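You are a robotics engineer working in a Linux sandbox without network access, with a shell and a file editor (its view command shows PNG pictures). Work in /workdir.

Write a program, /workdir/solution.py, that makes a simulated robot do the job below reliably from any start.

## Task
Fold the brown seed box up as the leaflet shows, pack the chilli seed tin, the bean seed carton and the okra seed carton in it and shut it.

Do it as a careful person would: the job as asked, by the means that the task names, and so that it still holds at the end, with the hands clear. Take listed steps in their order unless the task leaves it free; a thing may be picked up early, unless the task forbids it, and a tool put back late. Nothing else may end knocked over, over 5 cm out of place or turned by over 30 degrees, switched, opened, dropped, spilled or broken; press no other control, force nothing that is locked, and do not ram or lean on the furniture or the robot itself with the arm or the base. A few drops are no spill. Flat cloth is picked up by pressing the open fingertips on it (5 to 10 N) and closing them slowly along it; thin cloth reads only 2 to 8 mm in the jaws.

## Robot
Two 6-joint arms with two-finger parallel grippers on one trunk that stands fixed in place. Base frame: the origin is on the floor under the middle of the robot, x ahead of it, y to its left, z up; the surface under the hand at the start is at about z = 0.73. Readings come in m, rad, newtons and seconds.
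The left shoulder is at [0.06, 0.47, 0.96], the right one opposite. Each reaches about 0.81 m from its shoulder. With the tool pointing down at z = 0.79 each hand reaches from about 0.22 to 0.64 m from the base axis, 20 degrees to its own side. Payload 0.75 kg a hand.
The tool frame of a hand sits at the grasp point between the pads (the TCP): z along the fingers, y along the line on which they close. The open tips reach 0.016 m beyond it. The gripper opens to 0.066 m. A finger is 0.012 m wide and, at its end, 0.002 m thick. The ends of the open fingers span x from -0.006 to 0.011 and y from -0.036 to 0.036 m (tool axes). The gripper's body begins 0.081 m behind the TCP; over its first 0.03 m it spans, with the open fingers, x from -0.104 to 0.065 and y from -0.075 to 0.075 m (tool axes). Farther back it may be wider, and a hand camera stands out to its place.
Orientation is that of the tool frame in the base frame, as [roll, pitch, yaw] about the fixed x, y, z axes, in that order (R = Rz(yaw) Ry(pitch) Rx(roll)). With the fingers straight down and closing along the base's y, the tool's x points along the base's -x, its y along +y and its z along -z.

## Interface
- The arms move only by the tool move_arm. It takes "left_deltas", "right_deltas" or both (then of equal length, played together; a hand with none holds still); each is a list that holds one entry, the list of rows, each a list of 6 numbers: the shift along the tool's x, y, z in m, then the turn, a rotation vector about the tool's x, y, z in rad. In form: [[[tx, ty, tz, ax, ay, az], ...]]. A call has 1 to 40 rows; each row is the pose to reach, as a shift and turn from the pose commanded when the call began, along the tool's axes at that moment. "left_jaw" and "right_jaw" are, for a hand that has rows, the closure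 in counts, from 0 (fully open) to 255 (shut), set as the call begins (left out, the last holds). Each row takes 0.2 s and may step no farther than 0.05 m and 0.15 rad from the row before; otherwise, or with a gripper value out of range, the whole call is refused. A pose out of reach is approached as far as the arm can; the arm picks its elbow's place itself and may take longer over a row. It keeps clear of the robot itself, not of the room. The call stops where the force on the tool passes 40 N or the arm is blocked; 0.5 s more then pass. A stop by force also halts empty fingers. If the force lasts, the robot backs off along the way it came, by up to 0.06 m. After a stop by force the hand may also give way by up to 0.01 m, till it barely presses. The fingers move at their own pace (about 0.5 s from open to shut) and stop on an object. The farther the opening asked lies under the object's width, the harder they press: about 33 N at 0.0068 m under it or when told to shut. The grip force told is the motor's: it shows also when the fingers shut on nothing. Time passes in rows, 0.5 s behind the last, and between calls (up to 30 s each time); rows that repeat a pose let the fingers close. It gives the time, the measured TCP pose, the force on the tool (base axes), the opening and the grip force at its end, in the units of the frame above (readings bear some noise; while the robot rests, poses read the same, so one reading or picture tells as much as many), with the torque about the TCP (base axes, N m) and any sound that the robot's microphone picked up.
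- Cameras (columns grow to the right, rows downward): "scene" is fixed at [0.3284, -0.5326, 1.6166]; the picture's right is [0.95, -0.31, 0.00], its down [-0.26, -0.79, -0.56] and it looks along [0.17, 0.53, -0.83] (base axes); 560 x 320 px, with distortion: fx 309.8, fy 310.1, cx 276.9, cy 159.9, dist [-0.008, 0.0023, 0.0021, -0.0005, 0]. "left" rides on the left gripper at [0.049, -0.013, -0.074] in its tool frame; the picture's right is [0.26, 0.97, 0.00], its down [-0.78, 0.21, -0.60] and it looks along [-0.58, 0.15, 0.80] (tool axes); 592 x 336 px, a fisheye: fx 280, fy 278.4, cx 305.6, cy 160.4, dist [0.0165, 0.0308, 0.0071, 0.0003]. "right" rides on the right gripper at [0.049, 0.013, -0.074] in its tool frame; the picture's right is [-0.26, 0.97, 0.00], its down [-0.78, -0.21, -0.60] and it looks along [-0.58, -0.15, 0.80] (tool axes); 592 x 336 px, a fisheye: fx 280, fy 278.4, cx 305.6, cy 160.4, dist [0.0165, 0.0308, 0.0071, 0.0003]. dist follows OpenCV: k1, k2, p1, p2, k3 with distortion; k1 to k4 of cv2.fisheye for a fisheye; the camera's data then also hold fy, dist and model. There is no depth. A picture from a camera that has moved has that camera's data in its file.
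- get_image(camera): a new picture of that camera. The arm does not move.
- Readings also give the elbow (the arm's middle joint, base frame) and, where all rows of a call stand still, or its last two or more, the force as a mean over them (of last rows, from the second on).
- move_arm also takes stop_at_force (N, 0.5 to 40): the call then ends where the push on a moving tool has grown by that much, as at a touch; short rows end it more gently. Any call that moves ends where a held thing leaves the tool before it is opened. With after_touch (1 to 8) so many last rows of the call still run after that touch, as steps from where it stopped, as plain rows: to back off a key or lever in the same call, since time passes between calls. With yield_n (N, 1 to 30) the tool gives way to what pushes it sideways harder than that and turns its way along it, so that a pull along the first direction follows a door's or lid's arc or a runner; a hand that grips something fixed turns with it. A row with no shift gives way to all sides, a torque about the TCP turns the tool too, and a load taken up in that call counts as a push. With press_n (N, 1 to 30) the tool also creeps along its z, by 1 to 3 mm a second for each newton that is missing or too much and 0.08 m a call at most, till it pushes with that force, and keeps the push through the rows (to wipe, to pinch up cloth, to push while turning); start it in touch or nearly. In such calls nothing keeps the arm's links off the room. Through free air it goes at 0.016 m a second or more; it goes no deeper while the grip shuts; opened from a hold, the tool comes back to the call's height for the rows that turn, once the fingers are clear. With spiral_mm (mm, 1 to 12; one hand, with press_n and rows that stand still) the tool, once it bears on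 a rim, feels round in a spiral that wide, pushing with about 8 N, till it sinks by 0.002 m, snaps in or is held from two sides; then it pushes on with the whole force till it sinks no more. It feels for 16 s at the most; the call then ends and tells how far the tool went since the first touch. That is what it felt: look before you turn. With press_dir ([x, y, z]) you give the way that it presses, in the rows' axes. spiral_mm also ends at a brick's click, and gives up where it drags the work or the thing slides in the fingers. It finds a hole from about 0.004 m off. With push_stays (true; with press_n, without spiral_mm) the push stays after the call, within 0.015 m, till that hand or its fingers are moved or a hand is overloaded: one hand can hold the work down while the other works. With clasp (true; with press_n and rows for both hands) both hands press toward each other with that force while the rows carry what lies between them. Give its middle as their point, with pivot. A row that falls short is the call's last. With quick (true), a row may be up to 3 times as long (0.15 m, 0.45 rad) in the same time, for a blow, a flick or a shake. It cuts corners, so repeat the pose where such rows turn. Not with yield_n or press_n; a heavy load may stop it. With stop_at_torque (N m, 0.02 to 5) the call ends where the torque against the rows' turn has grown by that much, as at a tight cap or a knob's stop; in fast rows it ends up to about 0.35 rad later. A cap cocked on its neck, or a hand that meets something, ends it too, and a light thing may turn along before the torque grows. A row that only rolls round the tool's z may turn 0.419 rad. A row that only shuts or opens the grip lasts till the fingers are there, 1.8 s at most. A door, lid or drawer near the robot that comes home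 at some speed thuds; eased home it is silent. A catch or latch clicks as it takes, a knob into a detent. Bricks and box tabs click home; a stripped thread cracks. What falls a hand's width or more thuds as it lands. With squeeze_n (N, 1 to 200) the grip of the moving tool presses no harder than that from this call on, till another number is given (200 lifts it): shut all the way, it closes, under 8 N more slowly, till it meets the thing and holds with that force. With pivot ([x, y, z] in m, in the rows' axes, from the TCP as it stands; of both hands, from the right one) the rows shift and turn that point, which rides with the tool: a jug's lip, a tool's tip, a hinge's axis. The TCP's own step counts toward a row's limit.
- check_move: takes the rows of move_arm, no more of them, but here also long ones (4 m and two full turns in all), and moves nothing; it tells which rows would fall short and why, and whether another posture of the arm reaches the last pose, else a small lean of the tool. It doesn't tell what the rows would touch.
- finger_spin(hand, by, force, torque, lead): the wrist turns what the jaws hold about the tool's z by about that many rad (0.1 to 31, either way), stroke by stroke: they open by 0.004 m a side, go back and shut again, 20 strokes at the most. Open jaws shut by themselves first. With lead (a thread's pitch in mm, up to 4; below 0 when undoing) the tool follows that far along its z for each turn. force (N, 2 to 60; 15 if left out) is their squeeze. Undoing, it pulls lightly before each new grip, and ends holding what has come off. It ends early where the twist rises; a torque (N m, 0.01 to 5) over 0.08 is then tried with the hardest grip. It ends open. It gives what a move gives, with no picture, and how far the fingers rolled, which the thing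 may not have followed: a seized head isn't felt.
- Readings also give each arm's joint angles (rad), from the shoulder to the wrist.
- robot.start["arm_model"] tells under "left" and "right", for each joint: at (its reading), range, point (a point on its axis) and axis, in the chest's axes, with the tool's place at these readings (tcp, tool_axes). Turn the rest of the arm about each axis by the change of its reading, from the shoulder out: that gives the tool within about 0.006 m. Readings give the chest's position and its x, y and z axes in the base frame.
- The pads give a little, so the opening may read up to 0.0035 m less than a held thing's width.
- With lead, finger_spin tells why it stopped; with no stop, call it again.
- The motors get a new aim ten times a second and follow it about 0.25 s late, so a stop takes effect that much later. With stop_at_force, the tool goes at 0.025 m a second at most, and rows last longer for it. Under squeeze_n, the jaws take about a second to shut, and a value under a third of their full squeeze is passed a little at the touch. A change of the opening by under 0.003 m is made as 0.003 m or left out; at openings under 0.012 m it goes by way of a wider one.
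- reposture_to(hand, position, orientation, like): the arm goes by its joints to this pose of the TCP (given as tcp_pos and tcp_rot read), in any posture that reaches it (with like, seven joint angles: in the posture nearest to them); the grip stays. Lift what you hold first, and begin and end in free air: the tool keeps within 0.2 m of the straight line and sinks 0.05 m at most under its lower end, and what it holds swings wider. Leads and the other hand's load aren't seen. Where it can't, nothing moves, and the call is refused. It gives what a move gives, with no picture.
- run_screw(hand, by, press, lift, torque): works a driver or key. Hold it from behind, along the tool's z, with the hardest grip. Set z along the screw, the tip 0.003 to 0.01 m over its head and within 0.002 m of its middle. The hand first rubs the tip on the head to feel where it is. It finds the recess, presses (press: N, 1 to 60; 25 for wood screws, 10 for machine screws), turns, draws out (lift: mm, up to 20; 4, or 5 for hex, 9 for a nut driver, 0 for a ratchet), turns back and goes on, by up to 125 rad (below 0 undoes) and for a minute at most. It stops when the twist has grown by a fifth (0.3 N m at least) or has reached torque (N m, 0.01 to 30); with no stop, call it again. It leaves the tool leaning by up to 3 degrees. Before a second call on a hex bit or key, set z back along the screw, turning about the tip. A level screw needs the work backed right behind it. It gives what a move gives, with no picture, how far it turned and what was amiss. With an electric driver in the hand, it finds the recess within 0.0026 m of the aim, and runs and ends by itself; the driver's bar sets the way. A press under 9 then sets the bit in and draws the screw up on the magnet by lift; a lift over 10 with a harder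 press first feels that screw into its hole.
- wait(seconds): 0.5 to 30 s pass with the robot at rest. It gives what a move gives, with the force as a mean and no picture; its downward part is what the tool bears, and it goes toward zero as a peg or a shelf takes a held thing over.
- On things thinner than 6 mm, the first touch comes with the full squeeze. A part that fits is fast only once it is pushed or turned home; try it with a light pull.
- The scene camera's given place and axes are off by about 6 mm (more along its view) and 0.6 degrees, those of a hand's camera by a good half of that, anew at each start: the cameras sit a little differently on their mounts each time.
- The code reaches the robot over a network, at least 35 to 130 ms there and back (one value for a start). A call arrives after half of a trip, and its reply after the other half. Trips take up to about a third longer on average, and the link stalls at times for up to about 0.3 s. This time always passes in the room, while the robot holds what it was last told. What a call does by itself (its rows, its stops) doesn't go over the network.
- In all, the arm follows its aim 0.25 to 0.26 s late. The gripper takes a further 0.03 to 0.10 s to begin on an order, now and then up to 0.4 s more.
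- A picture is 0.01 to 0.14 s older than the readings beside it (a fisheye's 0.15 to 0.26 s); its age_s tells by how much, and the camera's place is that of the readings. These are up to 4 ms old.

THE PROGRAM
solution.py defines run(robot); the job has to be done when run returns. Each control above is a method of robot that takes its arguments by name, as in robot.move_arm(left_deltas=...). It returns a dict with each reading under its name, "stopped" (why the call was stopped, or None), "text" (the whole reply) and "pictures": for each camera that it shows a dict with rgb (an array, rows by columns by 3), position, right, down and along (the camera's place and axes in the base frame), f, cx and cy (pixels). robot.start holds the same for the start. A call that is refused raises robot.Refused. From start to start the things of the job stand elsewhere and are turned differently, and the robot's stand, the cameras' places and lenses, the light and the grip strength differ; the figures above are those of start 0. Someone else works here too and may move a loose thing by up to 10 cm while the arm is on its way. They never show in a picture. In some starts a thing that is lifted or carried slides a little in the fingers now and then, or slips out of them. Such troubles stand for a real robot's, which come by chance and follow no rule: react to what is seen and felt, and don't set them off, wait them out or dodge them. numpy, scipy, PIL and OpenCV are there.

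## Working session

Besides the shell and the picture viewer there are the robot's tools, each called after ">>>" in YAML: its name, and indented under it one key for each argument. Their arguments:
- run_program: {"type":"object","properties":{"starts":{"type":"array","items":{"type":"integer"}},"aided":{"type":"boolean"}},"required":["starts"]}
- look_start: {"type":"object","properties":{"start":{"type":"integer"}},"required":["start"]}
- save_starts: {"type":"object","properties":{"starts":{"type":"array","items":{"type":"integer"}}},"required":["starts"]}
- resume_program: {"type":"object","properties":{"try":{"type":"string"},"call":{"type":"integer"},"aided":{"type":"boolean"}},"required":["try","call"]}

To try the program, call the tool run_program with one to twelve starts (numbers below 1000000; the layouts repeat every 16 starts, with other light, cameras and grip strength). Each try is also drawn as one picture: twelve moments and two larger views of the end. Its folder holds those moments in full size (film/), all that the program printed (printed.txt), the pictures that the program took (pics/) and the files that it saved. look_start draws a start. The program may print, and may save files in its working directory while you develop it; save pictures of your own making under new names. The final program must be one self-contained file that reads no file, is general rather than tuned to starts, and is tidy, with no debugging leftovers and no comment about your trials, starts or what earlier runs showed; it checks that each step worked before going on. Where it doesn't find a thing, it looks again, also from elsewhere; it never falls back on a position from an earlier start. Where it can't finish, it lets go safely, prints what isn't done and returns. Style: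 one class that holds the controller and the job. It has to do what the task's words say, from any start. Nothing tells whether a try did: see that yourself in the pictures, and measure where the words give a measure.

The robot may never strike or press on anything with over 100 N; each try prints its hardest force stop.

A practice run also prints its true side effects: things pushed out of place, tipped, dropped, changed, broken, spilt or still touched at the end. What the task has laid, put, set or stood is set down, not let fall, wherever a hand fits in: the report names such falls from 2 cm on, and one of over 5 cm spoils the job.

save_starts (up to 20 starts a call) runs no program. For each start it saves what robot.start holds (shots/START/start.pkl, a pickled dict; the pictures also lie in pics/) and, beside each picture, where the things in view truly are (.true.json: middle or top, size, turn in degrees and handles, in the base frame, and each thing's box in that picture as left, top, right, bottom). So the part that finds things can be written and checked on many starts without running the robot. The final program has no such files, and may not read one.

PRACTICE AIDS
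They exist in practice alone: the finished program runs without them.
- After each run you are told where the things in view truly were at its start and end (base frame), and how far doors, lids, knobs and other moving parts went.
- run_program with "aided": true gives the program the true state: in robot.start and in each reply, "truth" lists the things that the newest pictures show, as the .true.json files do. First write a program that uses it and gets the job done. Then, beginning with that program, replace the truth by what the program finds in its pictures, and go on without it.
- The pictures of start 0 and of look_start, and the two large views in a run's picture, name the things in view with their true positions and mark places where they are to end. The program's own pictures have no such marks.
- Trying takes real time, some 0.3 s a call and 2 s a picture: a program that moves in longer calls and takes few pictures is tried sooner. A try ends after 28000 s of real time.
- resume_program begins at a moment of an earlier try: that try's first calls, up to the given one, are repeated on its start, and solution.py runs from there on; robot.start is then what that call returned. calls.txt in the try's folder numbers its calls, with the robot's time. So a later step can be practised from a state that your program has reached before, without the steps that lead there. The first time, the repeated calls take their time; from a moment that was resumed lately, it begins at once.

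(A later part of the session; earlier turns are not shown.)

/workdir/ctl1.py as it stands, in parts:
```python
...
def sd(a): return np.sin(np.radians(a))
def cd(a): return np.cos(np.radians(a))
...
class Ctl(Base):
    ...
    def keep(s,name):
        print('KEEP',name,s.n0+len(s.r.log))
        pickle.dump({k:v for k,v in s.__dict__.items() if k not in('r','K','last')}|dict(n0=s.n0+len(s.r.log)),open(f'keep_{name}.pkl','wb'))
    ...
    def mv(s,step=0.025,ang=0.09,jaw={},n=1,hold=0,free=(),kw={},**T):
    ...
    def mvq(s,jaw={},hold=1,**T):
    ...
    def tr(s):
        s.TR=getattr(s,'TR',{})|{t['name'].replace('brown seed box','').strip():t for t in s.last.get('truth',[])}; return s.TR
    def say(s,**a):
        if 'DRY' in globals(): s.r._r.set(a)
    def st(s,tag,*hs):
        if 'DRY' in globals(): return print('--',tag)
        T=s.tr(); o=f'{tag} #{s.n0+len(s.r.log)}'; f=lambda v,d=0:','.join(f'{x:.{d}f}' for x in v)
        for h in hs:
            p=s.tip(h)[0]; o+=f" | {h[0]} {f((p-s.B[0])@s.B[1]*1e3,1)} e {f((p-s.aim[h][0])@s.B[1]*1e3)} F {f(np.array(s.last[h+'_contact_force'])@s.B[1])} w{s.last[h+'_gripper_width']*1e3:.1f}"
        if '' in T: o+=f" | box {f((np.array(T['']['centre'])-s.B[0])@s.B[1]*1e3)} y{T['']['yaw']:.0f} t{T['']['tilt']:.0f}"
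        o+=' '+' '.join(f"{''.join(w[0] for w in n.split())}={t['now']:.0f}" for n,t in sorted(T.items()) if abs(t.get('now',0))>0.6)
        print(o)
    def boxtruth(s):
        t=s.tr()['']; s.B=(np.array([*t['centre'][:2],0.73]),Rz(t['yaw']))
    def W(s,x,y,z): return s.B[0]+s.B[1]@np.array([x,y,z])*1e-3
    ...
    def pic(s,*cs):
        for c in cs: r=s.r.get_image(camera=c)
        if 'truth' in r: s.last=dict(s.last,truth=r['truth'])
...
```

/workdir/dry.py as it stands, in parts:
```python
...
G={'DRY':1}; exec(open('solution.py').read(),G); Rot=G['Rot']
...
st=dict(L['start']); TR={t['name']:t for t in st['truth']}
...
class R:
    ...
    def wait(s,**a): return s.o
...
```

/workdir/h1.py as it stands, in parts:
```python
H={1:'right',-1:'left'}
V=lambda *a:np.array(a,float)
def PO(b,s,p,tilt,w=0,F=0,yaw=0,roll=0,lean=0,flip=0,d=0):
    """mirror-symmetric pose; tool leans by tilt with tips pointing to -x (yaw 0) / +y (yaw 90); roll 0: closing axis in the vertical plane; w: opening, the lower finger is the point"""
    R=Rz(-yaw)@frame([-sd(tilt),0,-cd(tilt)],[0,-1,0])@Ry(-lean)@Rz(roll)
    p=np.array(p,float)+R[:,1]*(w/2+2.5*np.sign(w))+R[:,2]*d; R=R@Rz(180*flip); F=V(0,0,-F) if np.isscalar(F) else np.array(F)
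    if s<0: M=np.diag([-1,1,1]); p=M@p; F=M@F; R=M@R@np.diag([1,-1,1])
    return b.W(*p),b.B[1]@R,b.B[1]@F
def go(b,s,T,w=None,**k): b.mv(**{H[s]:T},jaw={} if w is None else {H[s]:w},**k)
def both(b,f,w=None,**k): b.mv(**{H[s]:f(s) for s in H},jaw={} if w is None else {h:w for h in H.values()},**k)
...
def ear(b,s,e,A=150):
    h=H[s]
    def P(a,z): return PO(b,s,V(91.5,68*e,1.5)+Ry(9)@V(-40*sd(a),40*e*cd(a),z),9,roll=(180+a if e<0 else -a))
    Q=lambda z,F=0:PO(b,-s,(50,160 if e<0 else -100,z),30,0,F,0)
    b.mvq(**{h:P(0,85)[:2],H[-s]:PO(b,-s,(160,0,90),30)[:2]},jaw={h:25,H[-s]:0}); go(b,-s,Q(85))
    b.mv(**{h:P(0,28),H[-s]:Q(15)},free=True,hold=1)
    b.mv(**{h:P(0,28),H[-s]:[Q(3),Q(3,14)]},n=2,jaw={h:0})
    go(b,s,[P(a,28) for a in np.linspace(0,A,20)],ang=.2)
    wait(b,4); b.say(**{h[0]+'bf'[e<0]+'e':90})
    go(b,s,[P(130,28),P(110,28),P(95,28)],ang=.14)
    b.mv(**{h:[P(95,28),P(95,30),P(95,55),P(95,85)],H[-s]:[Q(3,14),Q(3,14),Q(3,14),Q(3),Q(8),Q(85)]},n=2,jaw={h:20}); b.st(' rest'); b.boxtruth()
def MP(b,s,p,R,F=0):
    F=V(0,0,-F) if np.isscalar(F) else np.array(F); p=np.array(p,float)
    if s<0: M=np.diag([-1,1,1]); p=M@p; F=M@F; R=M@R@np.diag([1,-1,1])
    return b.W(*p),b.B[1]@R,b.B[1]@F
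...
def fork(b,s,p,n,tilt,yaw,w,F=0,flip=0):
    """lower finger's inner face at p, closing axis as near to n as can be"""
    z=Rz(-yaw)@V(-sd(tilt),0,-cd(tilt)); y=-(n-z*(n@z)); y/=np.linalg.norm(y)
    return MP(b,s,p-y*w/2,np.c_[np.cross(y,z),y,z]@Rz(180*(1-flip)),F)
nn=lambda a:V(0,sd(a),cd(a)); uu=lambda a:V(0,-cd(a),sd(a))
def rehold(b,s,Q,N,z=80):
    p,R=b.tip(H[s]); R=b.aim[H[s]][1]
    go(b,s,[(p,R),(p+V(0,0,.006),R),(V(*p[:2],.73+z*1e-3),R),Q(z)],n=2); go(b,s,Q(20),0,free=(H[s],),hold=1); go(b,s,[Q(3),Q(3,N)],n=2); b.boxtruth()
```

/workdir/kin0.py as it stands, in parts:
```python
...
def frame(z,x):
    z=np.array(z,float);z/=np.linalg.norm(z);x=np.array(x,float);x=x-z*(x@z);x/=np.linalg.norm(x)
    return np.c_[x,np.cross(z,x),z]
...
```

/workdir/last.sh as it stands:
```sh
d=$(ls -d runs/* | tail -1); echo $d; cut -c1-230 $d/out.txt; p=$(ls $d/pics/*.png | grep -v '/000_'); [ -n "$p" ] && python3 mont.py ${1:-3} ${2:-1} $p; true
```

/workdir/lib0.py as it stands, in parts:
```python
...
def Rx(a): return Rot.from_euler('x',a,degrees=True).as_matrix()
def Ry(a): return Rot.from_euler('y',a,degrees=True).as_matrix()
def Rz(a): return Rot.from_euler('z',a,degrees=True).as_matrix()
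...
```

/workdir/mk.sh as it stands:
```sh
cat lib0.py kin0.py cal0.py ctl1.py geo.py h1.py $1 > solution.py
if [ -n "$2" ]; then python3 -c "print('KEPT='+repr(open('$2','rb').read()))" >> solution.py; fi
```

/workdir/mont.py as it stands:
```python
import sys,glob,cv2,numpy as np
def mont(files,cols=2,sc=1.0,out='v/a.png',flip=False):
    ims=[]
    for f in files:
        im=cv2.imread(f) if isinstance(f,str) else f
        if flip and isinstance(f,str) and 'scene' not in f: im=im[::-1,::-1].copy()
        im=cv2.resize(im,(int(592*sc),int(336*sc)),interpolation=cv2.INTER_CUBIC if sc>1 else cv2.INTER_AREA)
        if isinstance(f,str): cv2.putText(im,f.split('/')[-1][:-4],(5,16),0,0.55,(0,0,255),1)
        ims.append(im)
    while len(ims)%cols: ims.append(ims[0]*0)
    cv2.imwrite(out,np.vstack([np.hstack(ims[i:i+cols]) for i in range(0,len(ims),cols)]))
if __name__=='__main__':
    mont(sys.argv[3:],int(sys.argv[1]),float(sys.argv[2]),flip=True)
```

```bash
cd /workdir && sh last.sh 3 0.9 | sed 's/ lbe=8.//;s/ rbe=8.//;s/ rlw=4//'
```

```text
runs/034_start14
pinch #110 | l 1.7,-85.1,78.3 e -0,-0,1 F 5,10,0 w1.9 | box 0,0,2 y-108 t0 fw=79 lfe=87 ls=81 rfe=88 rs=82
c3 #111 | l 1.0,-114.9,58.5 e -1,-3,-2 F -2,-3,1 w2.3 | box 0,-1,3 y-108 t1 bw=1 fw=32 iw=48 lfe=87 ls=81 rfe=87 rs=82 wt=13
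slid #113 | l 3.5,-82.4,53.1 e 1,-2,1 F -5,-8,6 w16.2 | box 0,-1,2 y-108 t0 fw=71 iw=20 lfe=87 ls=81 rfe=87 rs=82 wt=1
deep #114 | l 3.3,-81.8,52.3 e 1,-1,1 F -5,-10,6 w2.1 | box 0,-1,2 y-108 t0 fw=79 iw=7 lfe=87 ls=80 rfe=87 rs=82 wt=-4
c #115 | l 2.6,-78.3,54.1 e 1,4,3 F -3,-9,4 w2.5 | box 0,-1,2 y-108 t0 fw=81 iw=17 lfe=88 ls=80 rfe=88 rs=82 wt=15
c #116 | l 2.6,-92.8,48.4 e 1,5,5 F -6,-9,6 w2.7 | box 0,-1,2 y-108 t0 fw=63 iw=19 lfe=87 ls=80 rfe=87 rs=82 wt=40
c #117 | l 2.4,-98.1,42.7 e 0,3,4 F -5,-14,8 w2.7 | box 0,-1,2 y-108 t0 fw=52 iw=19 lfe=87 ls=80 rfe=87 rs=82 wt=83
w #118 | l 2.4,-97.8,42.8 e 0,3,4 F -3,-9,7 w2.7 | box 0,-1,2 y-108 t0 fw=52 iw=19 lfe=87 ls=80 rfe=87 rs=82 wt=84
rest #122 | l 1.7,-93.4,108.5 e -0,0,0 F 2,-0,-8 w25.2 | box 0,-1,2 y-108 t0 fw=48 iw=15 lfe=85 ls=81 rfe=87 rs=82 wt=84
KEEP a 122
up #129 | l -26.6,-39.3,64.6 e -2,-1,-2 F -5,-11,4 w0.0 | box 0,0,1 y-108 t0 fw=80 iw=25 lfe=90 ls=81 rfe=88 rs=82 wt=84
g85 #130 | l -26.6,-31.5,56.3 e -2,2,1 F -6,-10,7 w0.0 | box 0,0,1 y-108 t0 fw=86 iw=32 lfe=99 ls=83 rfe=96 rs=83 wt=84
g100 #131 | l -26.1,-29.7,52.4 e -1,4,5 F -5,-8,13 w0.0 | box 0,0,1 y-108 t0 fw=89 iw=42 lfe=102 ls=84 rfe=99 rs=83 wt=84
g120 #132 | l -25.5,-31.3,47.5 e -0,4,10 F -5,-5,16 w0.0 | box 0,0,1 y-108 t0 fw=88 iw=61 lfe=100 ls=85 rfe=97 rs=84 wt=84
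g140 #133 | l -25.6,-38.7,34.6 e -1,2,6 F -2,-0,11 w0.0 | box 0,0,1 y-108 t0 fw=88 iw=95 lfe=89 ls=84 rfe=89 rs=84 wt=84
g160 #134 | l -24.1,-46.5,28.6 e 1,2,7 F -1,1,11 w0.0 | box 0,-4,1 y-107 t0 fw=88 iw=101 lfe=89 ls=85 rfe=89 rs=85 wt=84
g172 #135 | l -28.1,-55.2,22.8 e -3,-1,4 F -5,-1,6 w0.0 | box 1,-7,1 y-106 t0 fw=89 iw=106 lfe=89 ls=87 rfe=89 rs=86 wt=84
g184 #136 | l -29.1,-62.0,22.9 e -4,-1,6 F 3,19,2 w0.0 | box 2,-8,1 y-106 t0 fw=89 iw=109 lfe=90 ls=88 rfe=90 rs=87 wt=84
KEEP b 137
off #138 | l -26.2,-10.4,78.0 e -1,-0,-2 F 1,1,-6 w0.0 | box 7,4,1 y-108 t0 fw=50 iw=62 lfe=86 ls=82 rfe=87 rs=83 wt=48
KEEP c 139
```

```bash
cd /workdir && cat > e13.py <<'E'
def exp(b):
    b.boxtruth()
    both(b,lambda s:[PO(b,s,(135,0,75),25),PO(b,s,(115,0,36),25)],0,free=True,hold=1)
    P=lambda s,a,N:PO(b,s,(91.5+36*cd(a)+4*sd(a),0,1.5+36*sd(a)-2.5*cd(a)),25,0,Ry(-a)@V(0,0,N))
    for A,N in ((145,9),(155,13),(165,18)):
        both(b,lambda s:[P(s,a,np.interp(a,[80,130,A],[0,6,N])) for a in range(80,A+1,5)],hold=1); b.st('in','right')
        wait(b,6); b.st(f' w','left')
        both(b,lambda s:[P(s,a,0) for a in range(A-10,69,-10)],hold=1); b.st('  rest')
        if 'DRY' not in globals() and b.TR['left side']['now']>89: break
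    both(b,lambda s:PO(b,s,(135,0,80),30),60); b.pic('left','right'); b.st('end')
    b.keep('b')
E
sh mk.sh e13.py runs/020_start14/keep_b.pkl && python3 dry.py runs/020_start14 | tr '\n' ' '
```

```text
     r[f+:rs f-:rs] l[f+:ls f-:ls] -- in --  w      r[f+:rs f-:rs] l[f+:ls f-:ls] --   rest      r[f+:rs f-:rs] l[f+:ls f-:ls] -- in --  w      r[f+:rs f-:rs] l[f+:ls f-:ls] --   rest      r[f+:rs f-:rs] l[f+:ls f-:ls] -- in --  w      r[f+:rs f-:rs] l[f+:ls f-:ls] --   rest -- end KEEP b 47  
```

>>> resume_program:
  try: "runs/020_start14"
  call: 77
  aided: true

```text
start 14: the program ran to its end; ended at 325 s after 10 calls; force stops 0; side effects: none; picture: runs/035_start14/film.png
truly, at the start (base frame, m): brown seed box middle [0.358, -0.017, 0.731], turned -88.0 degrees; chilli seed tin middle [0.395, 0.308, 0.74], turned -80.0 degrees; brown seed box inside top [0.359, -0.017, 0.733], turned -88.0 degrees; bean seed carton middle [0.352, -0.334, 0.74], turned -68.0 degrees; okra seed carton middle [0.45, -0.311, 0.74], turned -93.0 degrees; brown seed box left front ear middle [0.257, 0.096, 0.731], turned to -0.0 degrees (shut 90.0, open 0.0); brown seed box front wall middle [0.262, -0.02, 0.731], turned to -0.0 degrees (shut 90.0, open 0.0); brown seed box left side middle [0.354, 0.099, 0.731], turned to 0.0 degrees (shut 90.0, open 0.0); brown seed box wall top middle [0.234, -0.021, 0.731], turned to -0.0 degrees (shut 90.0, open 0.0); brown seed box inner wall middle [0.208, -0.021, 0.731], turned to -0.0 degrees (shut 90.0, open 0.0); brown seed box left back ear middle [0.449, 0.101, 0.731], turned to 0.0 degrees (shut 90.0, open 0.0); brown seed box right side middle [0.361, -0.133, 0.731], turned to 0.0 degrees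 (shut 90.0, open 0.0); brown seed box back wall middle [0.453, -0.014, 0.731], turned to -0.0 degrees (shut 90.0, open 0.0); brown seed box right front ear middle [0.264, -0.135, 0.731], turned to -0.0 degrees (shut 90.0, open 0.0); brown seed box right back ear middle [0.456, -0.13, 0.731], turned to 0.0 degrees (shut 90.0, open 0.0); brown seed box left lid wing middle [0.544, 0.093, 0.731], turned to 0.0 degrees (shut 90.0, open 0.0)
truly, at the end (base frame, m): brown seed box middle [0.358, -0.019, 0.732], turned -88.0 degrees; chilli seed tin middle [0.395, 0.308, 0.74], turned -80.0 degrees; brown seed box inside top [0.36, -0.019, 0.733], turned -88.0 degrees; bean seed carton middle [0.352, -0.334, 0.74], turned -68.0 degrees; okra seed carton middle [0.45, -0.311, 0.74], turned -93.0 degrees; brown seed box left side middle [0.355, 0.072, 0.756], turned to 89.1 degrees (shut 90.0, open 0.0); brown seed box right side middle [0.362, -0.111, 0.756], turned to 90.1 degrees (shut 90.0, open 0.0); brown seed box left back ear middle [0.448, 0.084, 0.755], turned to -16.1 degrees (shut 90.0, open 0.0); brown seed box right back ear middle [0.456, -0.116, 0.755], turned to -19.2 degrees (shut 90.0, open 0.0); brown seed box right front ear middle [0.267, -0.124, 0.756], turned to -19.0 degrees (shut 90.0, open 0.0); brown seed box left front ear middle [0.258, 0.076, 0.756], turned to -15.7 degrees (shut 90.0, open 0.0); brown seed box back wall middle [0.454, -0.015, 0.732], turned to 0.1 degrees (shut 90.0, open 0.0); brown seed box front wall middle [0.263, -0.023, 0.732], turned to -0.1 degrees (shut 90.0, open 0.0); brown seed box wall top middle [0.235, -0.024, 0.732], turned to -0.0 degrees (shut 90.0, open 0.0); brown seed box left lid wing middle [0.543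, 0.093, 0.732], turned to 0.5 degrees (shut 90.0, open 0.0); brown seed box right lid wing middle [0.552, -0.117, 0.733], turned to 3.7 degrees (shut 90.0, open 0.0)
truly, parts that move: brown seed box left front ear turns from 90 (shut) to 0 (open) degrees: -0 at the start, -37.3 to -0 on the way, -15.7 at the end; brown seed box front wall turns from 90 (shut) to 0 (open) degrees: -0 at the start, -0.1 to 0.1 on the way, -0.1 at the end; brown seed box left side turns from 90 (shut) to 0 (open) degrees: 0 at the start, 0 to 150.9 on the way, 89.1 at the end; brown seed box wall top turns from 90 (shut) to 0 (open) degrees: -0 at the start, -0.1 to -0 on the way, -0 at the end; brown seed box inner wall turns from 90 (shut) to 0 (open) degrees: -0 at the start, -0 to -0 on the way, -0 at the end; brown seed box left back ear turns from 90 (shut) to 0 (open) degrees: 0 at the start, -37.8 to 0 on the way, -16.1 at the end; brown seed box right side turns from 90 (shut) to 0 (open) degrees: 0 at the start, 0 to 152.7 on the way, 90.1 at the end; brown seed box back wall turns from 90 (shut) to 0 (open) degrees: -0 at the start, -0 to 0.1 on the way, 0.1 at the end
```

```bash
cd /workdir && sh last.sh 3 0.9 | sed 's/ lbe=8.//;s/ rbe=8.//;s/ rlw=4//'
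```

```text
runs/035_start14
in #36 | r 63.5,-0.1,25.9 e -1,-0,2 F 17,-8,15 w0.0 | box 0,0,1 y-88 t0 lbe=-5 lfe=-5 ls=140 rbe=-6 rfe=-6 rs=140
 w #37 | l -63.4,0.1,23.8 e 1,0,-0 F -11,-4,9 w0.0 | box 0,0,1 y-88 t0 lbe=-14 lfe=-13 ls=143 rbe=-18 rfe=-18 rs=144
  rest #38 | box 0,1,2 y-88 t0 ls=85 rbe=-5 rfe=-4 rs=86
in #39 | r 62.3,0.3,23.4 e 2,0,4 F 20,-11,24 w0.0 | box 0,0,1 y-88 t0 lbe=-10 lfe=-10 ls=143 rbe=-14 rfe=-14 rs=144
 w #40 | l -60.2,-0.4,19.4 e 0,-0,0 F -10,-3,16 w0.0 | box 0,0,1 y-88 t0 lbe=-38 lfe=-37 ls=151 rbe=-45 rfe=-45 rs=153
  rest #41 | box 0,1,2 y-88 t0 lbe=-16 lfe=-16 ls=89 rbe=-19 rfe=-19 rs=90
end #44 | box -0,-1,2 y-88 t0 lbe=-16 lfe=-16 ls=89 rbe=-19 rfe=-19 rs=90
KEEP b 44
```

```bash
cd /workdir && python3 - <<'E'
s=open('h1.py').read()
s=s.replace("b.mvq(**{h:P(0,85)[:2],H[-s]:PO(b,-s,(160,0,90),30)[:2]},jaw={h:25,H[-s]:0})","b.mvq(**{h:P(-12,85)[:2],H[-s]:PO(b,-s,(160,0,90),30)[:2]},jaw={h:36,H[-s]:0})")
s=s.replace("P(0,28)","P(-12,28)").replace("np.linspace(0,A,20)","np.linspace(-12,A,20)").replace("Ry(9)@V(-40*sd(a),40*e*cd(a),z),9,","Ry(4)@V(-40*sd(a),40*e*cd(a),z),4,")
s+='''
def drag(b,s,goal):
    o=H[s]; G=lambda z,up=0,t=2:PO(b,s,V(91.5,20,1.5+up)+Ry(t)@V(0,0,z),t)
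    b.mvq(**{H[s]:PO(b,s,(150,0,110),25)[:2] for s in H})
    go(b,s,G(85),25); go(b,s,G(28),free=True,hold=1); go(b,s,G(28),0,n=4); go(b,s,G(28,8),n=3)
    b.B=(V(*goal[:2],.73),Rz(goal[2])); go(b,s,[G(28,8),G(28,1)],step=.01); go(b,s,[G(28,1),G(45),G(85)],20,n=3); b.st('drag')
    if 'DRY' in globals(): b.tr()[''].update(centre=b.B[0],yaw=goal[2])
    b.boxtruth()
def front_up(b,s=-1):
    h=H[s];o=H[-s]; G=lambda z,up=0:PO(b,-s,V(-55,-70,2+z+up),18,roll=93)
    A=lambda a,x,dz=0,F=0,r=75:fork(b,s,V(x,-71.5-r*cd(a),1.5+r*sd(a))+nn(a)*dz,nn(a),40,0,30,nn(a)*F)
    Q=lambda z,F=0:PO(b,-s,(0,-15,z),20,0,F)
    b.mvq(**{o:G(85)[:2],h:A(0,140,80)[:2]},jaw={o:25,h:30})
    b.mv(**{o:G(26),h:[A(0,110,40),A(0,105,10)]},free=True,hold=1)
    go(b,-s,G(26),0,n=4); go(b,-s,G(26,15),n=4)
    go(b,s,[A(0,100,1),A(0,80,1)],n=3)
    go(b,-s,G(26,2),n=3); go(b,-s,[G(26,2),G(45),G(85)],20,n=3)
    go(b,-s,[Q(85),Q(15)],0,free=(o,),hold=1); go(b,-s,[Q(3),Q(3,18)],n=2); b.st('hold',h,o); b.boxtruth()
    go(b,s,[A(a,77,-5,4*(a/90)**.6) for a in range(10,51,5)]+[A(a,76,-4,3) for a in range(55,86,5)]); b.st('85',h); wait(b,4)
    go(b,s,[A(a,78,-4) for a in range(80,44,-5)]+[A(45,110,-4),A(60,120,-4,r=120)]); b.say(fw=48); b.st('rest'); b.boxtruth()
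def precrease(b,light,s=-1):
    h=H[s];o=H[-s]; X=-2
    rehold(b,-s,lambda z,F=0:PO(b,-s,(70,112,z),28,0,F,20),20)
    def K(th,wt,iw=0,r=-4,F=0,dn=0):
        p=V(X,-71.5,1.5)+48*uu(th)+7*uu(th+wt)+r*uu(th+wt+iw)+dn*nn(th+wt+iw)
        return MP(b,s,p,Rx(90-th-wt-iw-6*min((wt+iw)/20,1))@frame([-sd(27),0,-cd(27)],[-1,0,0]),F)
    R0=K(80,0)[1]
    go(b,s,(b.W(-X,-135,110),R0),40); go(b,s,(b.W(-X,-135,62),R0),free=(h,),hold=1)
    go(b,s,K(80,0,r=22,dn=17),step=.01); b.say(fw=80)
    if light:
        go(b,s,K(80,0,r=22),0,n=3,hold=3)
        go(b,s,[K(80-38*min(1,t*1.6),0,light*t,22,F=-6*min(1,2*t)*nn(80-38*min(1,t*1.6))) for t in np.linspace(0,1,8)]); b.st('c3',h)
        go(b,s,[K(42+38*t,0,light*(1-t),22) for t in np.linspace(0,1,8)])
    go(b,s,[K(80,0,r=22),K(80,0)],16,n=3); go(b,s,K(80,0),0,n=4); b.st('deep',h)
    for t0,t1 in((0,.3),(.3,.6),(.6,1)):
        th=lambda t:np.interp(t,[.25,.7],[80,48])
        go(b,s,[K(th(t),92*t) for t in np.linspace(t0,t1,8)]); b.say(fw=th(t1),wt=92*t1); b.st('c',h)
    wait(b,5); b.st('w',h)
    go(b,s,[K(48,92-42*t) for t in np.linspace(0,1,8)]); b.say(fw=48,wt=52)
    go(b,s,[K(48,50),K(48,50,r=65)],25,n=4); b.pic(h); b.st('rest',h)
def rollover(b,s=-1,g0=56):
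    h=H[s];o=H[-s]; Q=lambda z,F=0:PO(b,-s,(48,15,z),18,0,F); X=30
    go(b,s,PO(b,s,(X+30,-110,115),15,roll=90)); rehold(b,-s,Q,24)
    def S(th,ga,r=32,off=0,N=None):
        wt=min(ga,80); a=th+ga; lean=np.interp(a,[100,180,270],[20,10,-20]); N=np.interp(a,[105,150,200,270],[0,4,8,6]) if N is None else N
        p=V(X,-71.5,1.5)+48*uu(th)+7*uu(th+wt)+r*uu(a)-nn(a)*(off+1.5+4.9*abs(sd(a+lean)))
        return PO(b,s,p,17,0,N*nn(a)+uu(a)*np.interp(a,[150,180,250,270],[0,2,3,2]),lean=lean)
    b.mvq(**{h:PO(b,s,(X,-125,115),15,lean=20)[:2]},jaw={h:0}); go(b,s,S(48,g0,off=18),free=(h,),hold=1)
    go(b,s,[S(t,g0+(t-48)*.3) for t in range(48,89,5)]); b.st('up',h)
    for g0,g1 in ((70,85),(85,100),(100,120),(120,140),(140,160),(160,172),(172,184)):
        go(b,s,[S(89,x) for x in np.linspace(g0,g1,7)]); b.st(f'g{g1}',h)
    b.pic(h); b.keep('in')
    go(b,s,[S(89,170,N=0),PO(b,s,(X,-30,30),15,lean=-20),PO(b,s,(X,-10,80),15,lean=-20)],n=4); b.st('off',h); b.pic(h)
'''
open('h1.py','w').write(s)
s=open('ctl1.py').read()
s=s.replace("        T=s.tr(); o=f'{tag}","""        T=s.tr()
        if 'wall top' in T and 'inner wall' in T:
            d=(np.array(T['inner wall']['handles'][0])-T['inner wall']['pivot'])@s.B[1]; T['wall top']=dict(T['wall top'],now=(np.degrees(np.arctan2(d[2],-d[1]))+45)%360-45-T['inner wall']['now']-T['front wall']['now'])
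        o=f'{tag}""")
s=s.replace("""for n,t in sorted(T.items()) if abs(t.get('now',0))>0.6)""","""for n,t in sorted(T.items()) if abs(t.get('now',0)-s.__dict__.setdefault('shown',{}).get(n,0))>1.2 and not s.shown.update({n:t['now']}))""")
open('ctl1.py','w').write(s)
E
cat > e14.py <<'E'
def exp(b):
    b.boxtruth()
    drag(b,1,(.37,.05,-108))
    for e in (-1,1):
        for s in H: ear(b,s,e)
    b.pic('scene','left','right'); b.keep('ears'); front_up(b); b.pic('scene','left'); b.keep('up')
    precrease(b,0); b.keep('pre'); rollover(b); b.keep('roll')
E
sh mk.sh e14.py runs/035_start14/keep_b.pkl && python3 dry.py runs/035_start14 | grep -v '^--' | grep 'GAP\|BODY\|Error\|sing\|rail\|dummy\|cam' | tr '\n' ' '
```

```text
RuntimeError: reach left [0.5376 0.0481 0.7683] [0.5411 1.2233 0.5105 0.5864 1.2798 0.1376] 
```

>>> resume_program:
  try: "runs/035_start14"
  call: 87
  aided: true

```text
start 14: the program ran to its end; ended at 347 s after 9 calls; force stops 0; side effects: none; picture: runs/036_start14/film.png
truly, at the start (base frame, m): brown seed box middle [0.358, -0.017, 0.731], turned -88.0 degrees; chilli seed tin middle [0.395, 0.308, 0.74], turned -80.0 degrees; brown seed box inside top [0.359, -0.017, 0.733], turned -88.0 degrees; bean seed carton middle [0.352, -0.334, 0.74], turned -68.0 degrees; okra seed carton middle [0.45, -0.311, 0.74], turned -93.0 degrees; brown seed box left front ear middle [0.257, 0.096, 0.731], turned to -0.0 degrees (shut 90.0, open 0.0); brown seed box front wall middle [0.262, -0.02, 0.731], turned to -0.0 degrees (shut 90.0, open 0.0); brown seed box left side middle [0.354, 0.099, 0.731], turned to 0.0 degrees (shut 90.0, open 0.0); brown seed box wall top middle [0.234, -0.021, 0.731], turned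 to -0.0 degrees (shut 90.0, open 0.0); brown seed box inner wall middle [0.208, -0.021, 0.731], turned to -0.0 degrees (shut 90.0, open 0.0); brown seed box left back ear middle [0.449, 0.101, 0.731], turned to 0.0 degrees (shut 90.0, open 0.0); brown seed box right side middle [0.361, -0.133, 0.731], turned to 0.0 degrees (shut 90.0, open 0.0); brown seed box back wall middle [0.453, -0.014, 0.731], turned to -0.0 degrees (shut 90.0, open 0.0); brown seed box right front ear middle [0.264, -0.135, 0.731], turned to -0.0 degrees (shut 90.0, open 0.0); brown seed box right back ear middle [0.456, -0.13, 0.731], turned to 0.0 degrees (shut 90.0, open 0.0); brown seed box left lid wing middle [0.544, 0.093, 0.731], turned to 0.0 degrees (shut 90.0, open 0.0)
truly, at the end (base frame, m): brown seed box middle [0.369, 0.049, 0.732], turned -108.0 degrees; chilli seed tin middle [0.395, 0.308, 0.74], turned -80.0 degrees; brown seed box inside top [0.37, 0.048, 0.733], turned -108.0 degrees; bean seed carton middle [0.352, -0.334, 0.74], turned -68.0 degrees; okra seed carton middle [0.45, -0.311, 0.74], turned -93.0 degrees; brown seed box right front ear middle [0.246, -0.018, 0.755], turned to -19.0 degrees (shut 90.0, open 0.0); brown seed box left back ear middle [0.489, 0.114, 0.755], turned to -16.1 degrees (shut 90.0, open 0.0); brown seed box left lid wing middle [0.581, 0.09, 0.732], turned to 0.5 degrees (shut 90.0, open 0.0); brown seed box lid middle [0.546, -0.009, 0.732], turned to -0.0 degrees (shut 90.0, open 0.0); brown seed box back wall middle [0.46, 0.019, 0.732], turned to 0.0 degrees (shut 90.0, open 0.0); brown seed box right side middle [0.34, -0.039, 0.756], turned to 88.3 degrees (shut 90.0, open 0.0); brown seed box wall top middle [0.252, 0.087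, 0.732], turned to -0.0 degrees (shut 90.0, open 0.0); brown seed box front wall middle [0.278, 0.078, 0.732], turned to 0.0 degrees (shut 90.0, open 0.0); brown seed box inner wall middle [0.226, 0.095, 0.732], turned to -0.0 degrees (shut 90.0, open 0.0); brown seed box lid flap middle [0.628, -0.036, 0.732], turned to 0.0 degrees (shut 90.0, open 0.0); brown seed box left side middle [0.397, 0.136, 0.756], turned to 89.0 degrees (shut 90.0, open 0.0)
truly, parts that move: brown seed box left front ear turns from 90 (shut) to 0 (open) degrees: -0 at the start, -37.3 to -0 on the way, -15.7 at the end; brown seed box front wall turns from 90 (shut) to 0 (open) degrees: -0 at the start, -0.1 to 0.1 on the way, 0 at the end; brown seed box left side turns from 90 (shut) to 0 (open) degrees: 0 at the start, 0 to 150.9 on the way, 89 at the end; brown seed box wall top turns from 90 (shut) to 0 (open) degrees: -0 at the start, -0.1 to -0 on the way, -0 at the end; brown seed box inner wall turns from 90 (shut) to 0 (open) degrees: -0 at the start, -0 to -0 on the way, -0 at the end; brown seed box left back ear turns from 90 (shut) to 0 (open) degrees: 0 at the start, -37.8 to 0 on the way, -16.1 at the end; brown seed box right side turns from 90 (shut) to 0 (open) degrees: 0 at the start, 0 to 152.7 on the way, 88.3 at the end; brown seed box back wall turns from 90 (shut) to 0 (open) degrees: -0 at the start, -0 to 0.2 on the way, 0 at the end
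```

```bash
cd /workdir && sh last.sh 3 0.9
```

```text
runs/036_start14
drag #51 | box 1,-1,2 y-108 t0 lbe=-16 lfe=-16 ls=89 rbe=-19 rfe=-19 rlw=4 rs=88
Traceback (most recent call last):
  File "solution.py", line 193, in run
    try: exp(b)
         ~~~^^^
  File "solution.py", line 361, in exp
    for s in H: ear(b,s,e)
                ~~~^^^^^^^
  File "solution.py", line 272, in ear
    b.mv(**{h:P(-12,28),H[-s]:Q(15)},free=True,hold=1)
    ~~~~^^^^^^^^^^^^^^^^^^^^^^^^^^^^^^^^^^^^^^^^^^^^^^
  File "solution.py", line 151, in mv
    s.play({h:v+v[-1:]*hold for h,v in P.items()},jaw,free,**kw)
    ~~~~~~^^^^^^^^^^^^^^^^^^^^^^^^^^^^^^^^^^^^^^^^^^^^^^^^^^^^^^
RuntimeError: reach left [0.5366 0.0471 0.745 ] [0.5436 1.2233 0.5135 0.5923 1.2439 0.1184]
```

```bash
cd /workdir && sed -i 's/Q=lambda z,F=0:PO(b,-s,(50,160 if e<0 else -100,z),30,0,F,0)/Q=lambda z,F=0:PO(b,-s,(45,150 if e<0 else -105,z),24,0,F,25 if e<0 else 0)/' h1.py && sh mk.sh e14.py runs/035_start14/keep_b.pkl && python3 dry.py runs/035_start14 | sed 's/f[+-]://g' | tr -s ' ' | tr '\n' ' '
```

```text
 r[rs rs]  r[rs rs]  r[rs rs] -- drag  r[rfe rfe] l[l l]  r[rfe rfe]  r[rfe]  l[l l] -- rest  GAP 7  l[lfe lfe] r[l l]  l[lfe lfe]  l[lfe]  r[l l] -- rest  r[rbe rbe] l[fw fw]  r[rbe rbe]  r[rbe]  l[fw fw] -- rest  GAP 27  r[BODY]  l[lbe lbe] r[BODY fw fw]  l[lbe lbe]  l[lbe]  r[BODY fw fw] -- rest KEEP ears 86 Traceback (most recent call last):  File "<string>", line 193, in run  File "<string>", line 362, in exp  File "<string>", line 316, in front_up  File "<string>", line 159, in mvq RuntimeError: reach right [0.3204 0.1239 0.817 ] [ 1.1768 1.0279 0.703 -0.0512 1.1135 3.0191]  
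```

```bash
cd /workdir && python3 - <<'E'
s=open('h1.py').read()
s=s.replace("Q=lambda z,F=0:PO(b,-s,(45,150 if e<0 else -105,z),24,0,F,25 if e<0 else 0)","Q=lambda z,F=0:PO(b,-s,(70,175,z),30,0,F,0) if s<0 else PO(b,-s,(45,150 if e<0 else -105,z),24,0,F,25 if e<0 else 0)")
s=s.replace("    b.mvq(**{h:P(-12,85)[:2],H[-s]:PO(b,-s,(160,0,90),30)[:2]}","    b.mvq(**{H[k]:PO(b,k,(190,0,100),25)[:2] for k in H})\n    b.mvq(**{h:P(-12,85)[:2]}").replace("[:2]},jaw={h:36,H[-s]:0}); go(b,-s,Q(85))","[:2]},jaw={h:36}); go(b,-s,Q(85),0)")
s=s.replace("V(-55,-70,2+z+up),18,roll=93)","V(-52,-70,2+z+up),22,roll=-87)")
open('h1.py','w').write(s)
E
sh mk.sh e14.py runs/035_start14/keep_b.pkl && python3 dry.py runs/035_start14 | sed 's/f[+-]:[a-z]* *//g; s/[lr]\[\]//g' | tr -s ' \n' ' '
```

```text
 -- drag -- rest -- rest -- rest -- rest KEEP ears 90 GAP 22 GAP 29 GAP 29 GAP 29 -- hold -- 85 -- rest KEEP up 104 -- deep -- c l[mount:iw] -- c -- c -- w -- rest KEEP pre 119 -- up -- g85 -- g100 GAP 28 -- g120 GAP 24 -- g140 GAP 19 -- g160 GAP 15 -- g172 GAP 14 -- g184 KEEP in 134 GAP 13 -- off KEEP roll 136 
```

>>> resume_program:
  try: "runs/035_start14"
  call: 87
  aided: true

```text
start 14: the program ran to its end; ended at 570 s after 92 calls; force stops 0; side effects: seed box is still touched; picture: runs/037_start14/film.png
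truly, at the start (base frame, m): brown seed box middle [0.358, -0.017, 0.731], turned -88.0 degrees; chilli seed tin middle [0.395, 0.308, 0.74], turned -80.0 degrees; brown seed box inside top [0.359, -0.017, 0.733], turned -88.0 degrees; bean seed carton middle [0.352, -0.334, 0.74], turned -68.0 degrees; okra seed carton middle [0.45, -0.311, 0.74], turned -93.0 degrees; brown seed box left front ear middle [0.257, 0.096, 0.731], turned to -0.0 degrees (shut 90.0, open 0.0); brown seed box front wall middle [0.262, -0.02, 0.731], turned to -0.0 degrees (shut 90.0, open 0.0); brown seed box left side middle [0.354, 0.099, 0.731], turned to 0.0 degrees (shut 90.0, open 0.0); brown seed box wall top middle [0.234, -0.021, 0.731], turned to -0.0 degrees (shut 90.0, open 0.0); brown seed box inner wall middle [0.208, -0.021, 0.731], turned to -0.0 degrees (shut 90.0, open 0.0); brown seed box left back ear middle [0.449, 0.101, 0.731], turned to 0.0 degrees (shut 90.0, open 0.0); brown seed box right side middle [0.361, -0.133, 0.731], turned to 0.0 degrees (shut 90.0, open 0.0); brown seed box back wall middle [0.453, -0.014, 0.731], turned to -0.0 degrees (shut 90.0, open 0.0); brown seed box right front ear middle [0.264, -0.135, 0.731], turned to -0.0 degrees (shut 90.0, open 0.0); brown seed box right back ear middle [0.456, -0.13, 0.731], turned to 0.0 degrees (shut 90.0, open 0.0); brown seed box left lid wing middle [0.544, 0.093, 0.731], turned to 0.0 degrees (shut 90.0, open 0.0)
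truly, at the end (base frame, m): brown seed box middle [0.372, 0.038, 0.731], turned -107.0 degrees; chilli seed tin middle [0.395, 0.308, 0.74], turned -80.0 degrees; brown seed box inside top [0.374, 0.037, 0.733], turned -107.0 degrees; bean seed carton middle [0.352, -0.334, 0.74], turned -68.0 degrees; okra seed carton middle [0.45, -0.311, 0.74], turned -93.0 degrees; brown seed box right side middle [0.346, -0.051, 0.756], turned to 88.3 degrees (shut 90.0, open 0.0); brown seed box left side middle [0.399, 0.125, 0.756], turned to 89.7 degrees (shut 90.0, open 0.0); brown seed box right front ear middle [0.287, -0.002, 0.756], turned to 87.1 degrees (shut 90.0, open 0.0); brown seed box inner wall middle [0.295, 0.061, 0.79], turned to 34.2 degrees (shut 90.0, open 0.0); brown seed box left front ear middle [0.324, 0.118, 0.756], turned to 87.0 degrees (shut 90.0, open 0.0); brown seed box back wall middle [0.464, 0.01, 0.732], turned to 0.0 degrees (shut 90.0, open 0.0); brown seed box left back ear middle [0.458, 0.079, 0.756], turned to 86.4 degrees (shut 90.0, open 0.0); brown seed box wall top middle [0.276, 0.067, 0.772], turned to 56.9 degrees (shut 90.0, open 0.0); brown seed box front wall middle [0.289, 0.063, 0.75], turned to 50.9 degrees (shut 90.0, open 0.0); brown seed box lid middle [0.551, -0.016, 0.732], turned to -0.0 degrees (shut 90.0, open 0.0); brown seed box right lid wing middle [0.523, -0.118, 0.733], turned to 3.7 degrees (shut 90.0, open 0.0)
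truly, parts that move: brown seed box left front ear turns from 90 (shut) to 0 (open) degrees: -0 at the start, -15.7 to 149.6 on the way, 87 at the end; brown seed box front wall turns from 90 (shut) to 0 (open) degrees: -0 at the start, -0.1 to 88.8 on the way, 50.9 at the end; brown seed box left side turns from 90 (shut) to 0 (open) degrees: 0 at the start, 0 to 90.1 on the way, 89.7 at the end; brown seed box wall top turns from 90 (shut) to 0 (open) degrees: -0 at the start, -0 to 97.1 on the way, 56.9 at the end; brown seed box inner wall turns from 90 (shut) to 0 (open) degrees: -0 at the start, -0 to 62.5 on the way, 34.2 at the end; brown seed box left back ear turns from 90 (shut) to 0 (open) degrees: 0 at the start, -16.1 to 149.8 on the way, 86.4 at the end; brown seed box right side turns from 90 (shut) to 0 (open) degrees: 0 at the start, 0 to 90.1 on the way, 88.3 at the end; brown seed box back wall turns from 90 (shut) to 0 (open) degrees: -0 at the start, -1.4 to 0.9 on the way, 0 at the end
```

```bash
cd /workdir && sh last.sh 3 0.9
```

```text
runs/037_start14
drag #51 | box 2,-0,2 y-108 t0 lbe=-16 lfe=-16 ls=89 rbe=-19 rfe=-19 rlw=4 rs=88
 rest #60 | box 1,0,2 y-108 t0 rfe=87 rs=85
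 rest #69 | box 0,0,2 y-108 t0 lfe=86 ls=86
 rest #78 | box 0,0,2 y-108 t0 rbe=87 rs=87
 rest #87 | box 1,0,2 y-108 t0 lbe=86
KEEP ears 90
hold #99 | l -68.6,-145.9,10.8 e -0,1,-1 F -3,-3,6 w29.6 | r 3.4,-14.7,2.8 e 3,0,-0 F -4,2,19 w0.0 | box -1,-1,1 y-108 t0 fw=7 ls=87
85 #100 | l -77.2,-64.9,74.8 e -2,2,-2 F -1,-13,5 w30.2 | box 0,0,1 y-108 t0 fw=82 iw=3 lfe=89 rfe=89 wt=5
rest #102 | box 0,0,1 y-108 t0 fw=45 iw=1 lfe=86 rfe=87 wt=2
KEEP up 104
deep #112 | l 3.4,-80.9,52.5 e 1,-1,1 F -2,-6,7 w2.1 | box 0,0,2 y-108 t0 fw=78 lfe=88
c #113 | l 2.4,-78.3,53.4 e 0,4,2 F -5,-9,4 w2.1 | box 0,0,2 y-108 t0 fw=80 iw=5 rfe=88 wt=24
c #114 | l 2.6,-93.7,46.7 e 1,4,3 F -4,-9,6 w2.1 | box 0,0,2 y-108 t0 fw=59 lfe=86 rfe=87 wt=49
c #115 | l 2.2,-98.3,41.0 e 0,3,2 F -5,-12,6 w2.1 | box 0,0,2 y-108 t0 fw=50 wt=90
w #116 | l 2.2,-98.0,41.1 e 0,3,2 F -3,-8,5 w2.1 | box 0,0,2 y-108 t0 
rest #119 | l 1.1,-92.2,107.8 e -1,1,-1 F 1,-0,-7 w25.2 | box 0,0,2 y-108 t0 fw=46 iw=2 wt=51
KEEP pre 119
up #126 | l -30.0,-40.6,64.0 e 0,-2,-4 F -5,-11,4 w0.0 | box 0,0,1 y-108 t0 fw=85 iw=4 lfe=89 rfe=89 wt=70
g85 #127 | l -30.2,-34.9,53.6 e -0,-1,-3 F -4,-10,5 w0.0 | box 0,0,1 y-108 t0 fw=89 iw=6 lfe=94 rfe=93 rs=88 wt=83
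g100 #128 | l -30.2,-36.2,45.6 e -0,-3,-3 F -3,-9,8 w0.0 | box 0,0,1 y-108 t0 fw=87 iw=8 lfe=90 ls=90 rfe=91 rs=90 wt=96
g120 #129 | l -29.7,-38.3,37.4 e 0,-3,-1 F -2,-7,9 w0.0 | box 0,0,1 y-108 t0 iw=25 wt=98
g140 #130 | l -32.4,-44.4,25.8 e -2,-4,-4 F -4,-4,6 w0.0 | box 0,-1,1 y-108 t0 iw=53
g160 #131 | l -32.1,-47.9,22.6 e -2,1,-0 F -4,-1,7 w0.0 | box 0,-1,1 y-108 t0 fw=89 iw=62 wt=96
g172 #132 | l -32.1,-51.9,24.0 e -2,3,4 F -4,1,7 w0.0 | box 1,-3,1 y-107 t0 wt=97
g184 #133 | l -33.1,-55.5,25.7 e -3,6,7 F -0,14,4 w0.0 | box 1,-5,1 y-106 t0 wt=96
KEEP in 134
off #135 | l -29.2,-11.7,76.7 e 1,-2,-3 F -0,-1,-6 w0.0 | box 7,5,1 y-107 t0 fw=51 iw=34 lfe=87 rfe=87 rs=88 wt=57
KEEP roll 136
```

```bash
cd /workdir && cat > e15.py <<'E'
def exp(b):
    b.boxtruth(); s=-1; h='left'
    P=lambda y,z,Fy,Fz:PO(b,s,(30,y,z),17,0,V(0,-Fy,Fz),lean=-20)
    for a in ((-52,27,5,0),(-55,29,5,2),(-58,30,5,3),(-58,28,8,0),(-58,25,9,-3),(-58,23,10,-6),(-58,22,14,-8)):
        go(b,s,P(*a),n=5); b.st(str(a),h)
        if 'click' in b.last['text']: break
    b.pic(h); b.keep('in')
    go(b,s,[P(-55,25,0,0),PO(b,s,(30,-30,30),15,lean=-20),PO(b,s,(30,-10,80),15,lean=-20)],n=4); b.st('off',h); b.pic(h); b.keep('out')
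E
sh mk.sh e15.py runs/037_start14/keep_in.pkl && python3 dry.py runs/037_start14 90 | sed 's/f[+-]:[a-z]* *//g; s/[lr]\[\]//g' | tr -s ' \n' ' '
```

```text
 GAP 14 -- (-52, 27, 5, 0) GAP 16 -- (-55, 29, 5, 2) GAP 16 -- (-58, 30, 5, 3) GAP 16 -- (-58, 28, 8, 0) GAP 15 -- (-58, 25, 9, -3) GAP 15 -- (-58, 23, 10, -6) GAP 14 -- (-58, 22, 14, -8) KEEP in 142 GAP 14 -- off KEEP out 144 
```

>>> resume_program:
  try: "runs/037_start14"
  call: 177
  aided: true

```text
start 14: the program ran to its end; ended at 581 s after 10 calls; force stops 0; side effects: seed box is still touched; picture: runs/038_start14/film.png
truly, at the start (base frame, m): brown seed box middle [0.358, -0.017, 0.731], turned -88.0 degrees; chilli seed tin middle [0.395, 0.308, 0.74], turned -80.0 degrees; brown seed box inside top [0.359, -0.017, 0.733], turned -88.0 degrees; bean seed carton middle [0.352, -0.334, 0.74], turned -68.0 degrees; okra seed carton middle [0.45, -0.311, 0.74], turned -93.0 degrees; brown seed box left front ear middle [0.257, 0.096, 0.731], turned to -0.0 degrees (shut 90.0, open 0.0); brown seed box front wall middle [0.262, -0.02, 0.731], turned to -0.0 degrees (shut 90.0, open 0.0); brown seed box left side middle [0.354, 0.099, 0.731], turned to 0.0 degrees (shut 90.0, open 0.0); brown seed box wall top middle [0.234, -0.021, 0.731], turned to -0.0 degrees (shut 90.0, open 0.0); brown seed box inner wall middle [0.208, -0.021, 0.731], turned to -0.0 degrees (shut 90.0, open 0.0); brown seed box left back ear middle [0.449, 0.101, 0.731], turned to 0.0 degrees (shut 90.0, open 0.0); brown seed box right side middle [0.361, -0.133, 0.731], turned to 0.0 degrees (shut 90.0, open 0.0); brown seed box back wall middle [0.453, -0.014, 0.731], turned to -0.0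 degrees (shut 90.0, open 0.0); brown seed box right front ear middle [0.264, -0.135, 0.731], turned to -0.0 degrees (shut 90.0, open 0.0); brown seed box right back ear middle [0.456, -0.13, 0.731], turned to 0.0 degrees (shut 90.0, open 0.0); brown seed box left lid wing middle [0.544, 0.093, 0.731], turned to 0.0 degrees (shut 90.0, open 0.0)
truly, at the end (base frame, m): brown seed box middle [0.362, 0.036, 0.731], turned -100.0 degrees; chilli seed tin middle [0.395, 0.308, 0.74], turned -80.0 degrees; brown seed box inside top [0.363, 0.036, 0.733], turned -100.0 degrees; bean seed carton middle [0.352, -0.334, 0.74], turned -68.0 degrees; okra seed carton middle [0.45, -0.311, 0.74], turned -93.0 degrees; brown seed box right side middle [0.346, -0.055, 0.756], turned to 87.6 degrees (shut 90.0, open 0.0); brown seed box left side middle [0.377, 0.127, 0.756], turned to 89.7 degrees (shut 90.0, open 0.0); brown seed box right front ear middle [0.282, -0.014, 0.757], turned to 87.1 degrees (shut 90.0, open 0.0); brown seed box back wall middle [0.456, 0.02, 0.732], turned to 0.0 degrees (shut 90.0, open 0.0); brown seed box inner wall middle [0.283, 0.05, 0.789], turned to 37.4 degrees (shut 90.0, open 0.0); brown seed box left front ear middle [0.304, 0.11, 0.756], turned to 87.0 degrees (shut 90.0, open 0.0); brown seed box left back ear middle [0.442, 0.088, 0.756], turned to 86.3 degrees (shut 90.0, open 0.0); brown seed box front wall middle [0.276, 0.051, 0.75], turned to 51.0 degrees (shut 90.0, open 0.0); brown seed box wall top middle [0.263, 0.054, 0.772], turned to 56.9 degrees (shut 90.0, open 0.0); brown seed box lid middle [0.545, 0.005, 0.732], turned to -0.1 degrees (shut 90.0, open 0.0); brown seed box right lid wing middle [0.53, -0.099, 0.733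], turned to 3.7 degrees (shut 90.0, open 0.0)
truly, parts that move: brown seed box left front ear turns from 90 (shut) to 0 (open) degrees: -0 at the start, -15.7 to 149.6 on the way, 87 at the end; brown seed box front wall turns from 90 (shut) to 0 (open) degrees: -0 at the start, -0.1 to 88.8 on the way, 51 at the end; brown seed box left side turns from 90 (shut) to 0 (open) degrees: 0 at the start, 0 to 90.1 on the way, 89.7 at the end; brown seed box wall top turns from 90 (shut) to 0 (open) degrees: -0 at the start, -0 to 97.1 on the way, 56.9 at the end; brown seed box inner wall turns from 90 (shut) to 0 (open) degrees: -0 at the start, -0 to 66.8 on the way, 37.4 at the end; brown seed box left back ear turns from 90 (shut) to 0 (open) degrees: 0 at the start, -16.1 to 149.8 on the way, 86.3 at the end; brown seed box right side turns from 90 (shut) to 0 (open) degrees: 0 at the start, 0 to 90.1 on the way, 87.6 at the end; brown seed box back wall turns from 90 (shut) to 0 (open) degrees: -0 at the start, -1.4 to 0.9 on the way, 0 at the end
```

```bash
cd /workdir && sh last.sh 3 0.9
```

```text
runs/038_start14
(-52, 27, 5, 0) #135 | l -35.1,-51.8,30.0 e -5,0,3 F -0,10,-6 w0.0 | box 0,-1,1 y-106 t0 
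(-55, 29, 5, 2) #136 | l -32.0,-53.1,35.2 e -2,2,6 F 6,23,-5 w0.0 | box 0,-1,1 y-106 t0 iw=60
(-58, 30, 5, 3) #137 | l -31.6,-55.1,36.1 e -2,3,6 F 8,25,-6 w0.0 | box 1,-2,1 y-105 t0 
(-58, 28, 8, 0) #138 | l -31.7,-57.9,35.1 e -2,0,7 F 0,13,8 w0.0 | box 1,-4,1 y-105 t0 iw=65
(-58, 25, 9, -3) #139 | l -33.3,-60.8,28.9 e -3,-3,4 F -2,12,7 w0.0 | box 1,-8,1 y-103 t0 
(-58, 23, 10, -6) #140 | l -34.4,-63.2,23.4 e -4,-5,0 F -1,16,9 w0.0 | box 2,-11,1 y-101 t0 wt=94
(-58, 22, 14, -8) #141 | l -35.9,-69.6,19.4 e -6,-12,-3 F -2,16,8 w0.0 | box 4,-17,1 y-98 t0 iw=67
KEEP in 142
off #143 | l -28.9,-10.3,77.9 e 1,-0,-2 F 0,-0,-7 w0.0 | box 11,1,1 y-100 t0 fw=51 iw=37 lfe=87 rfe=87 rs=88 wt=55
KEEP out 144
```

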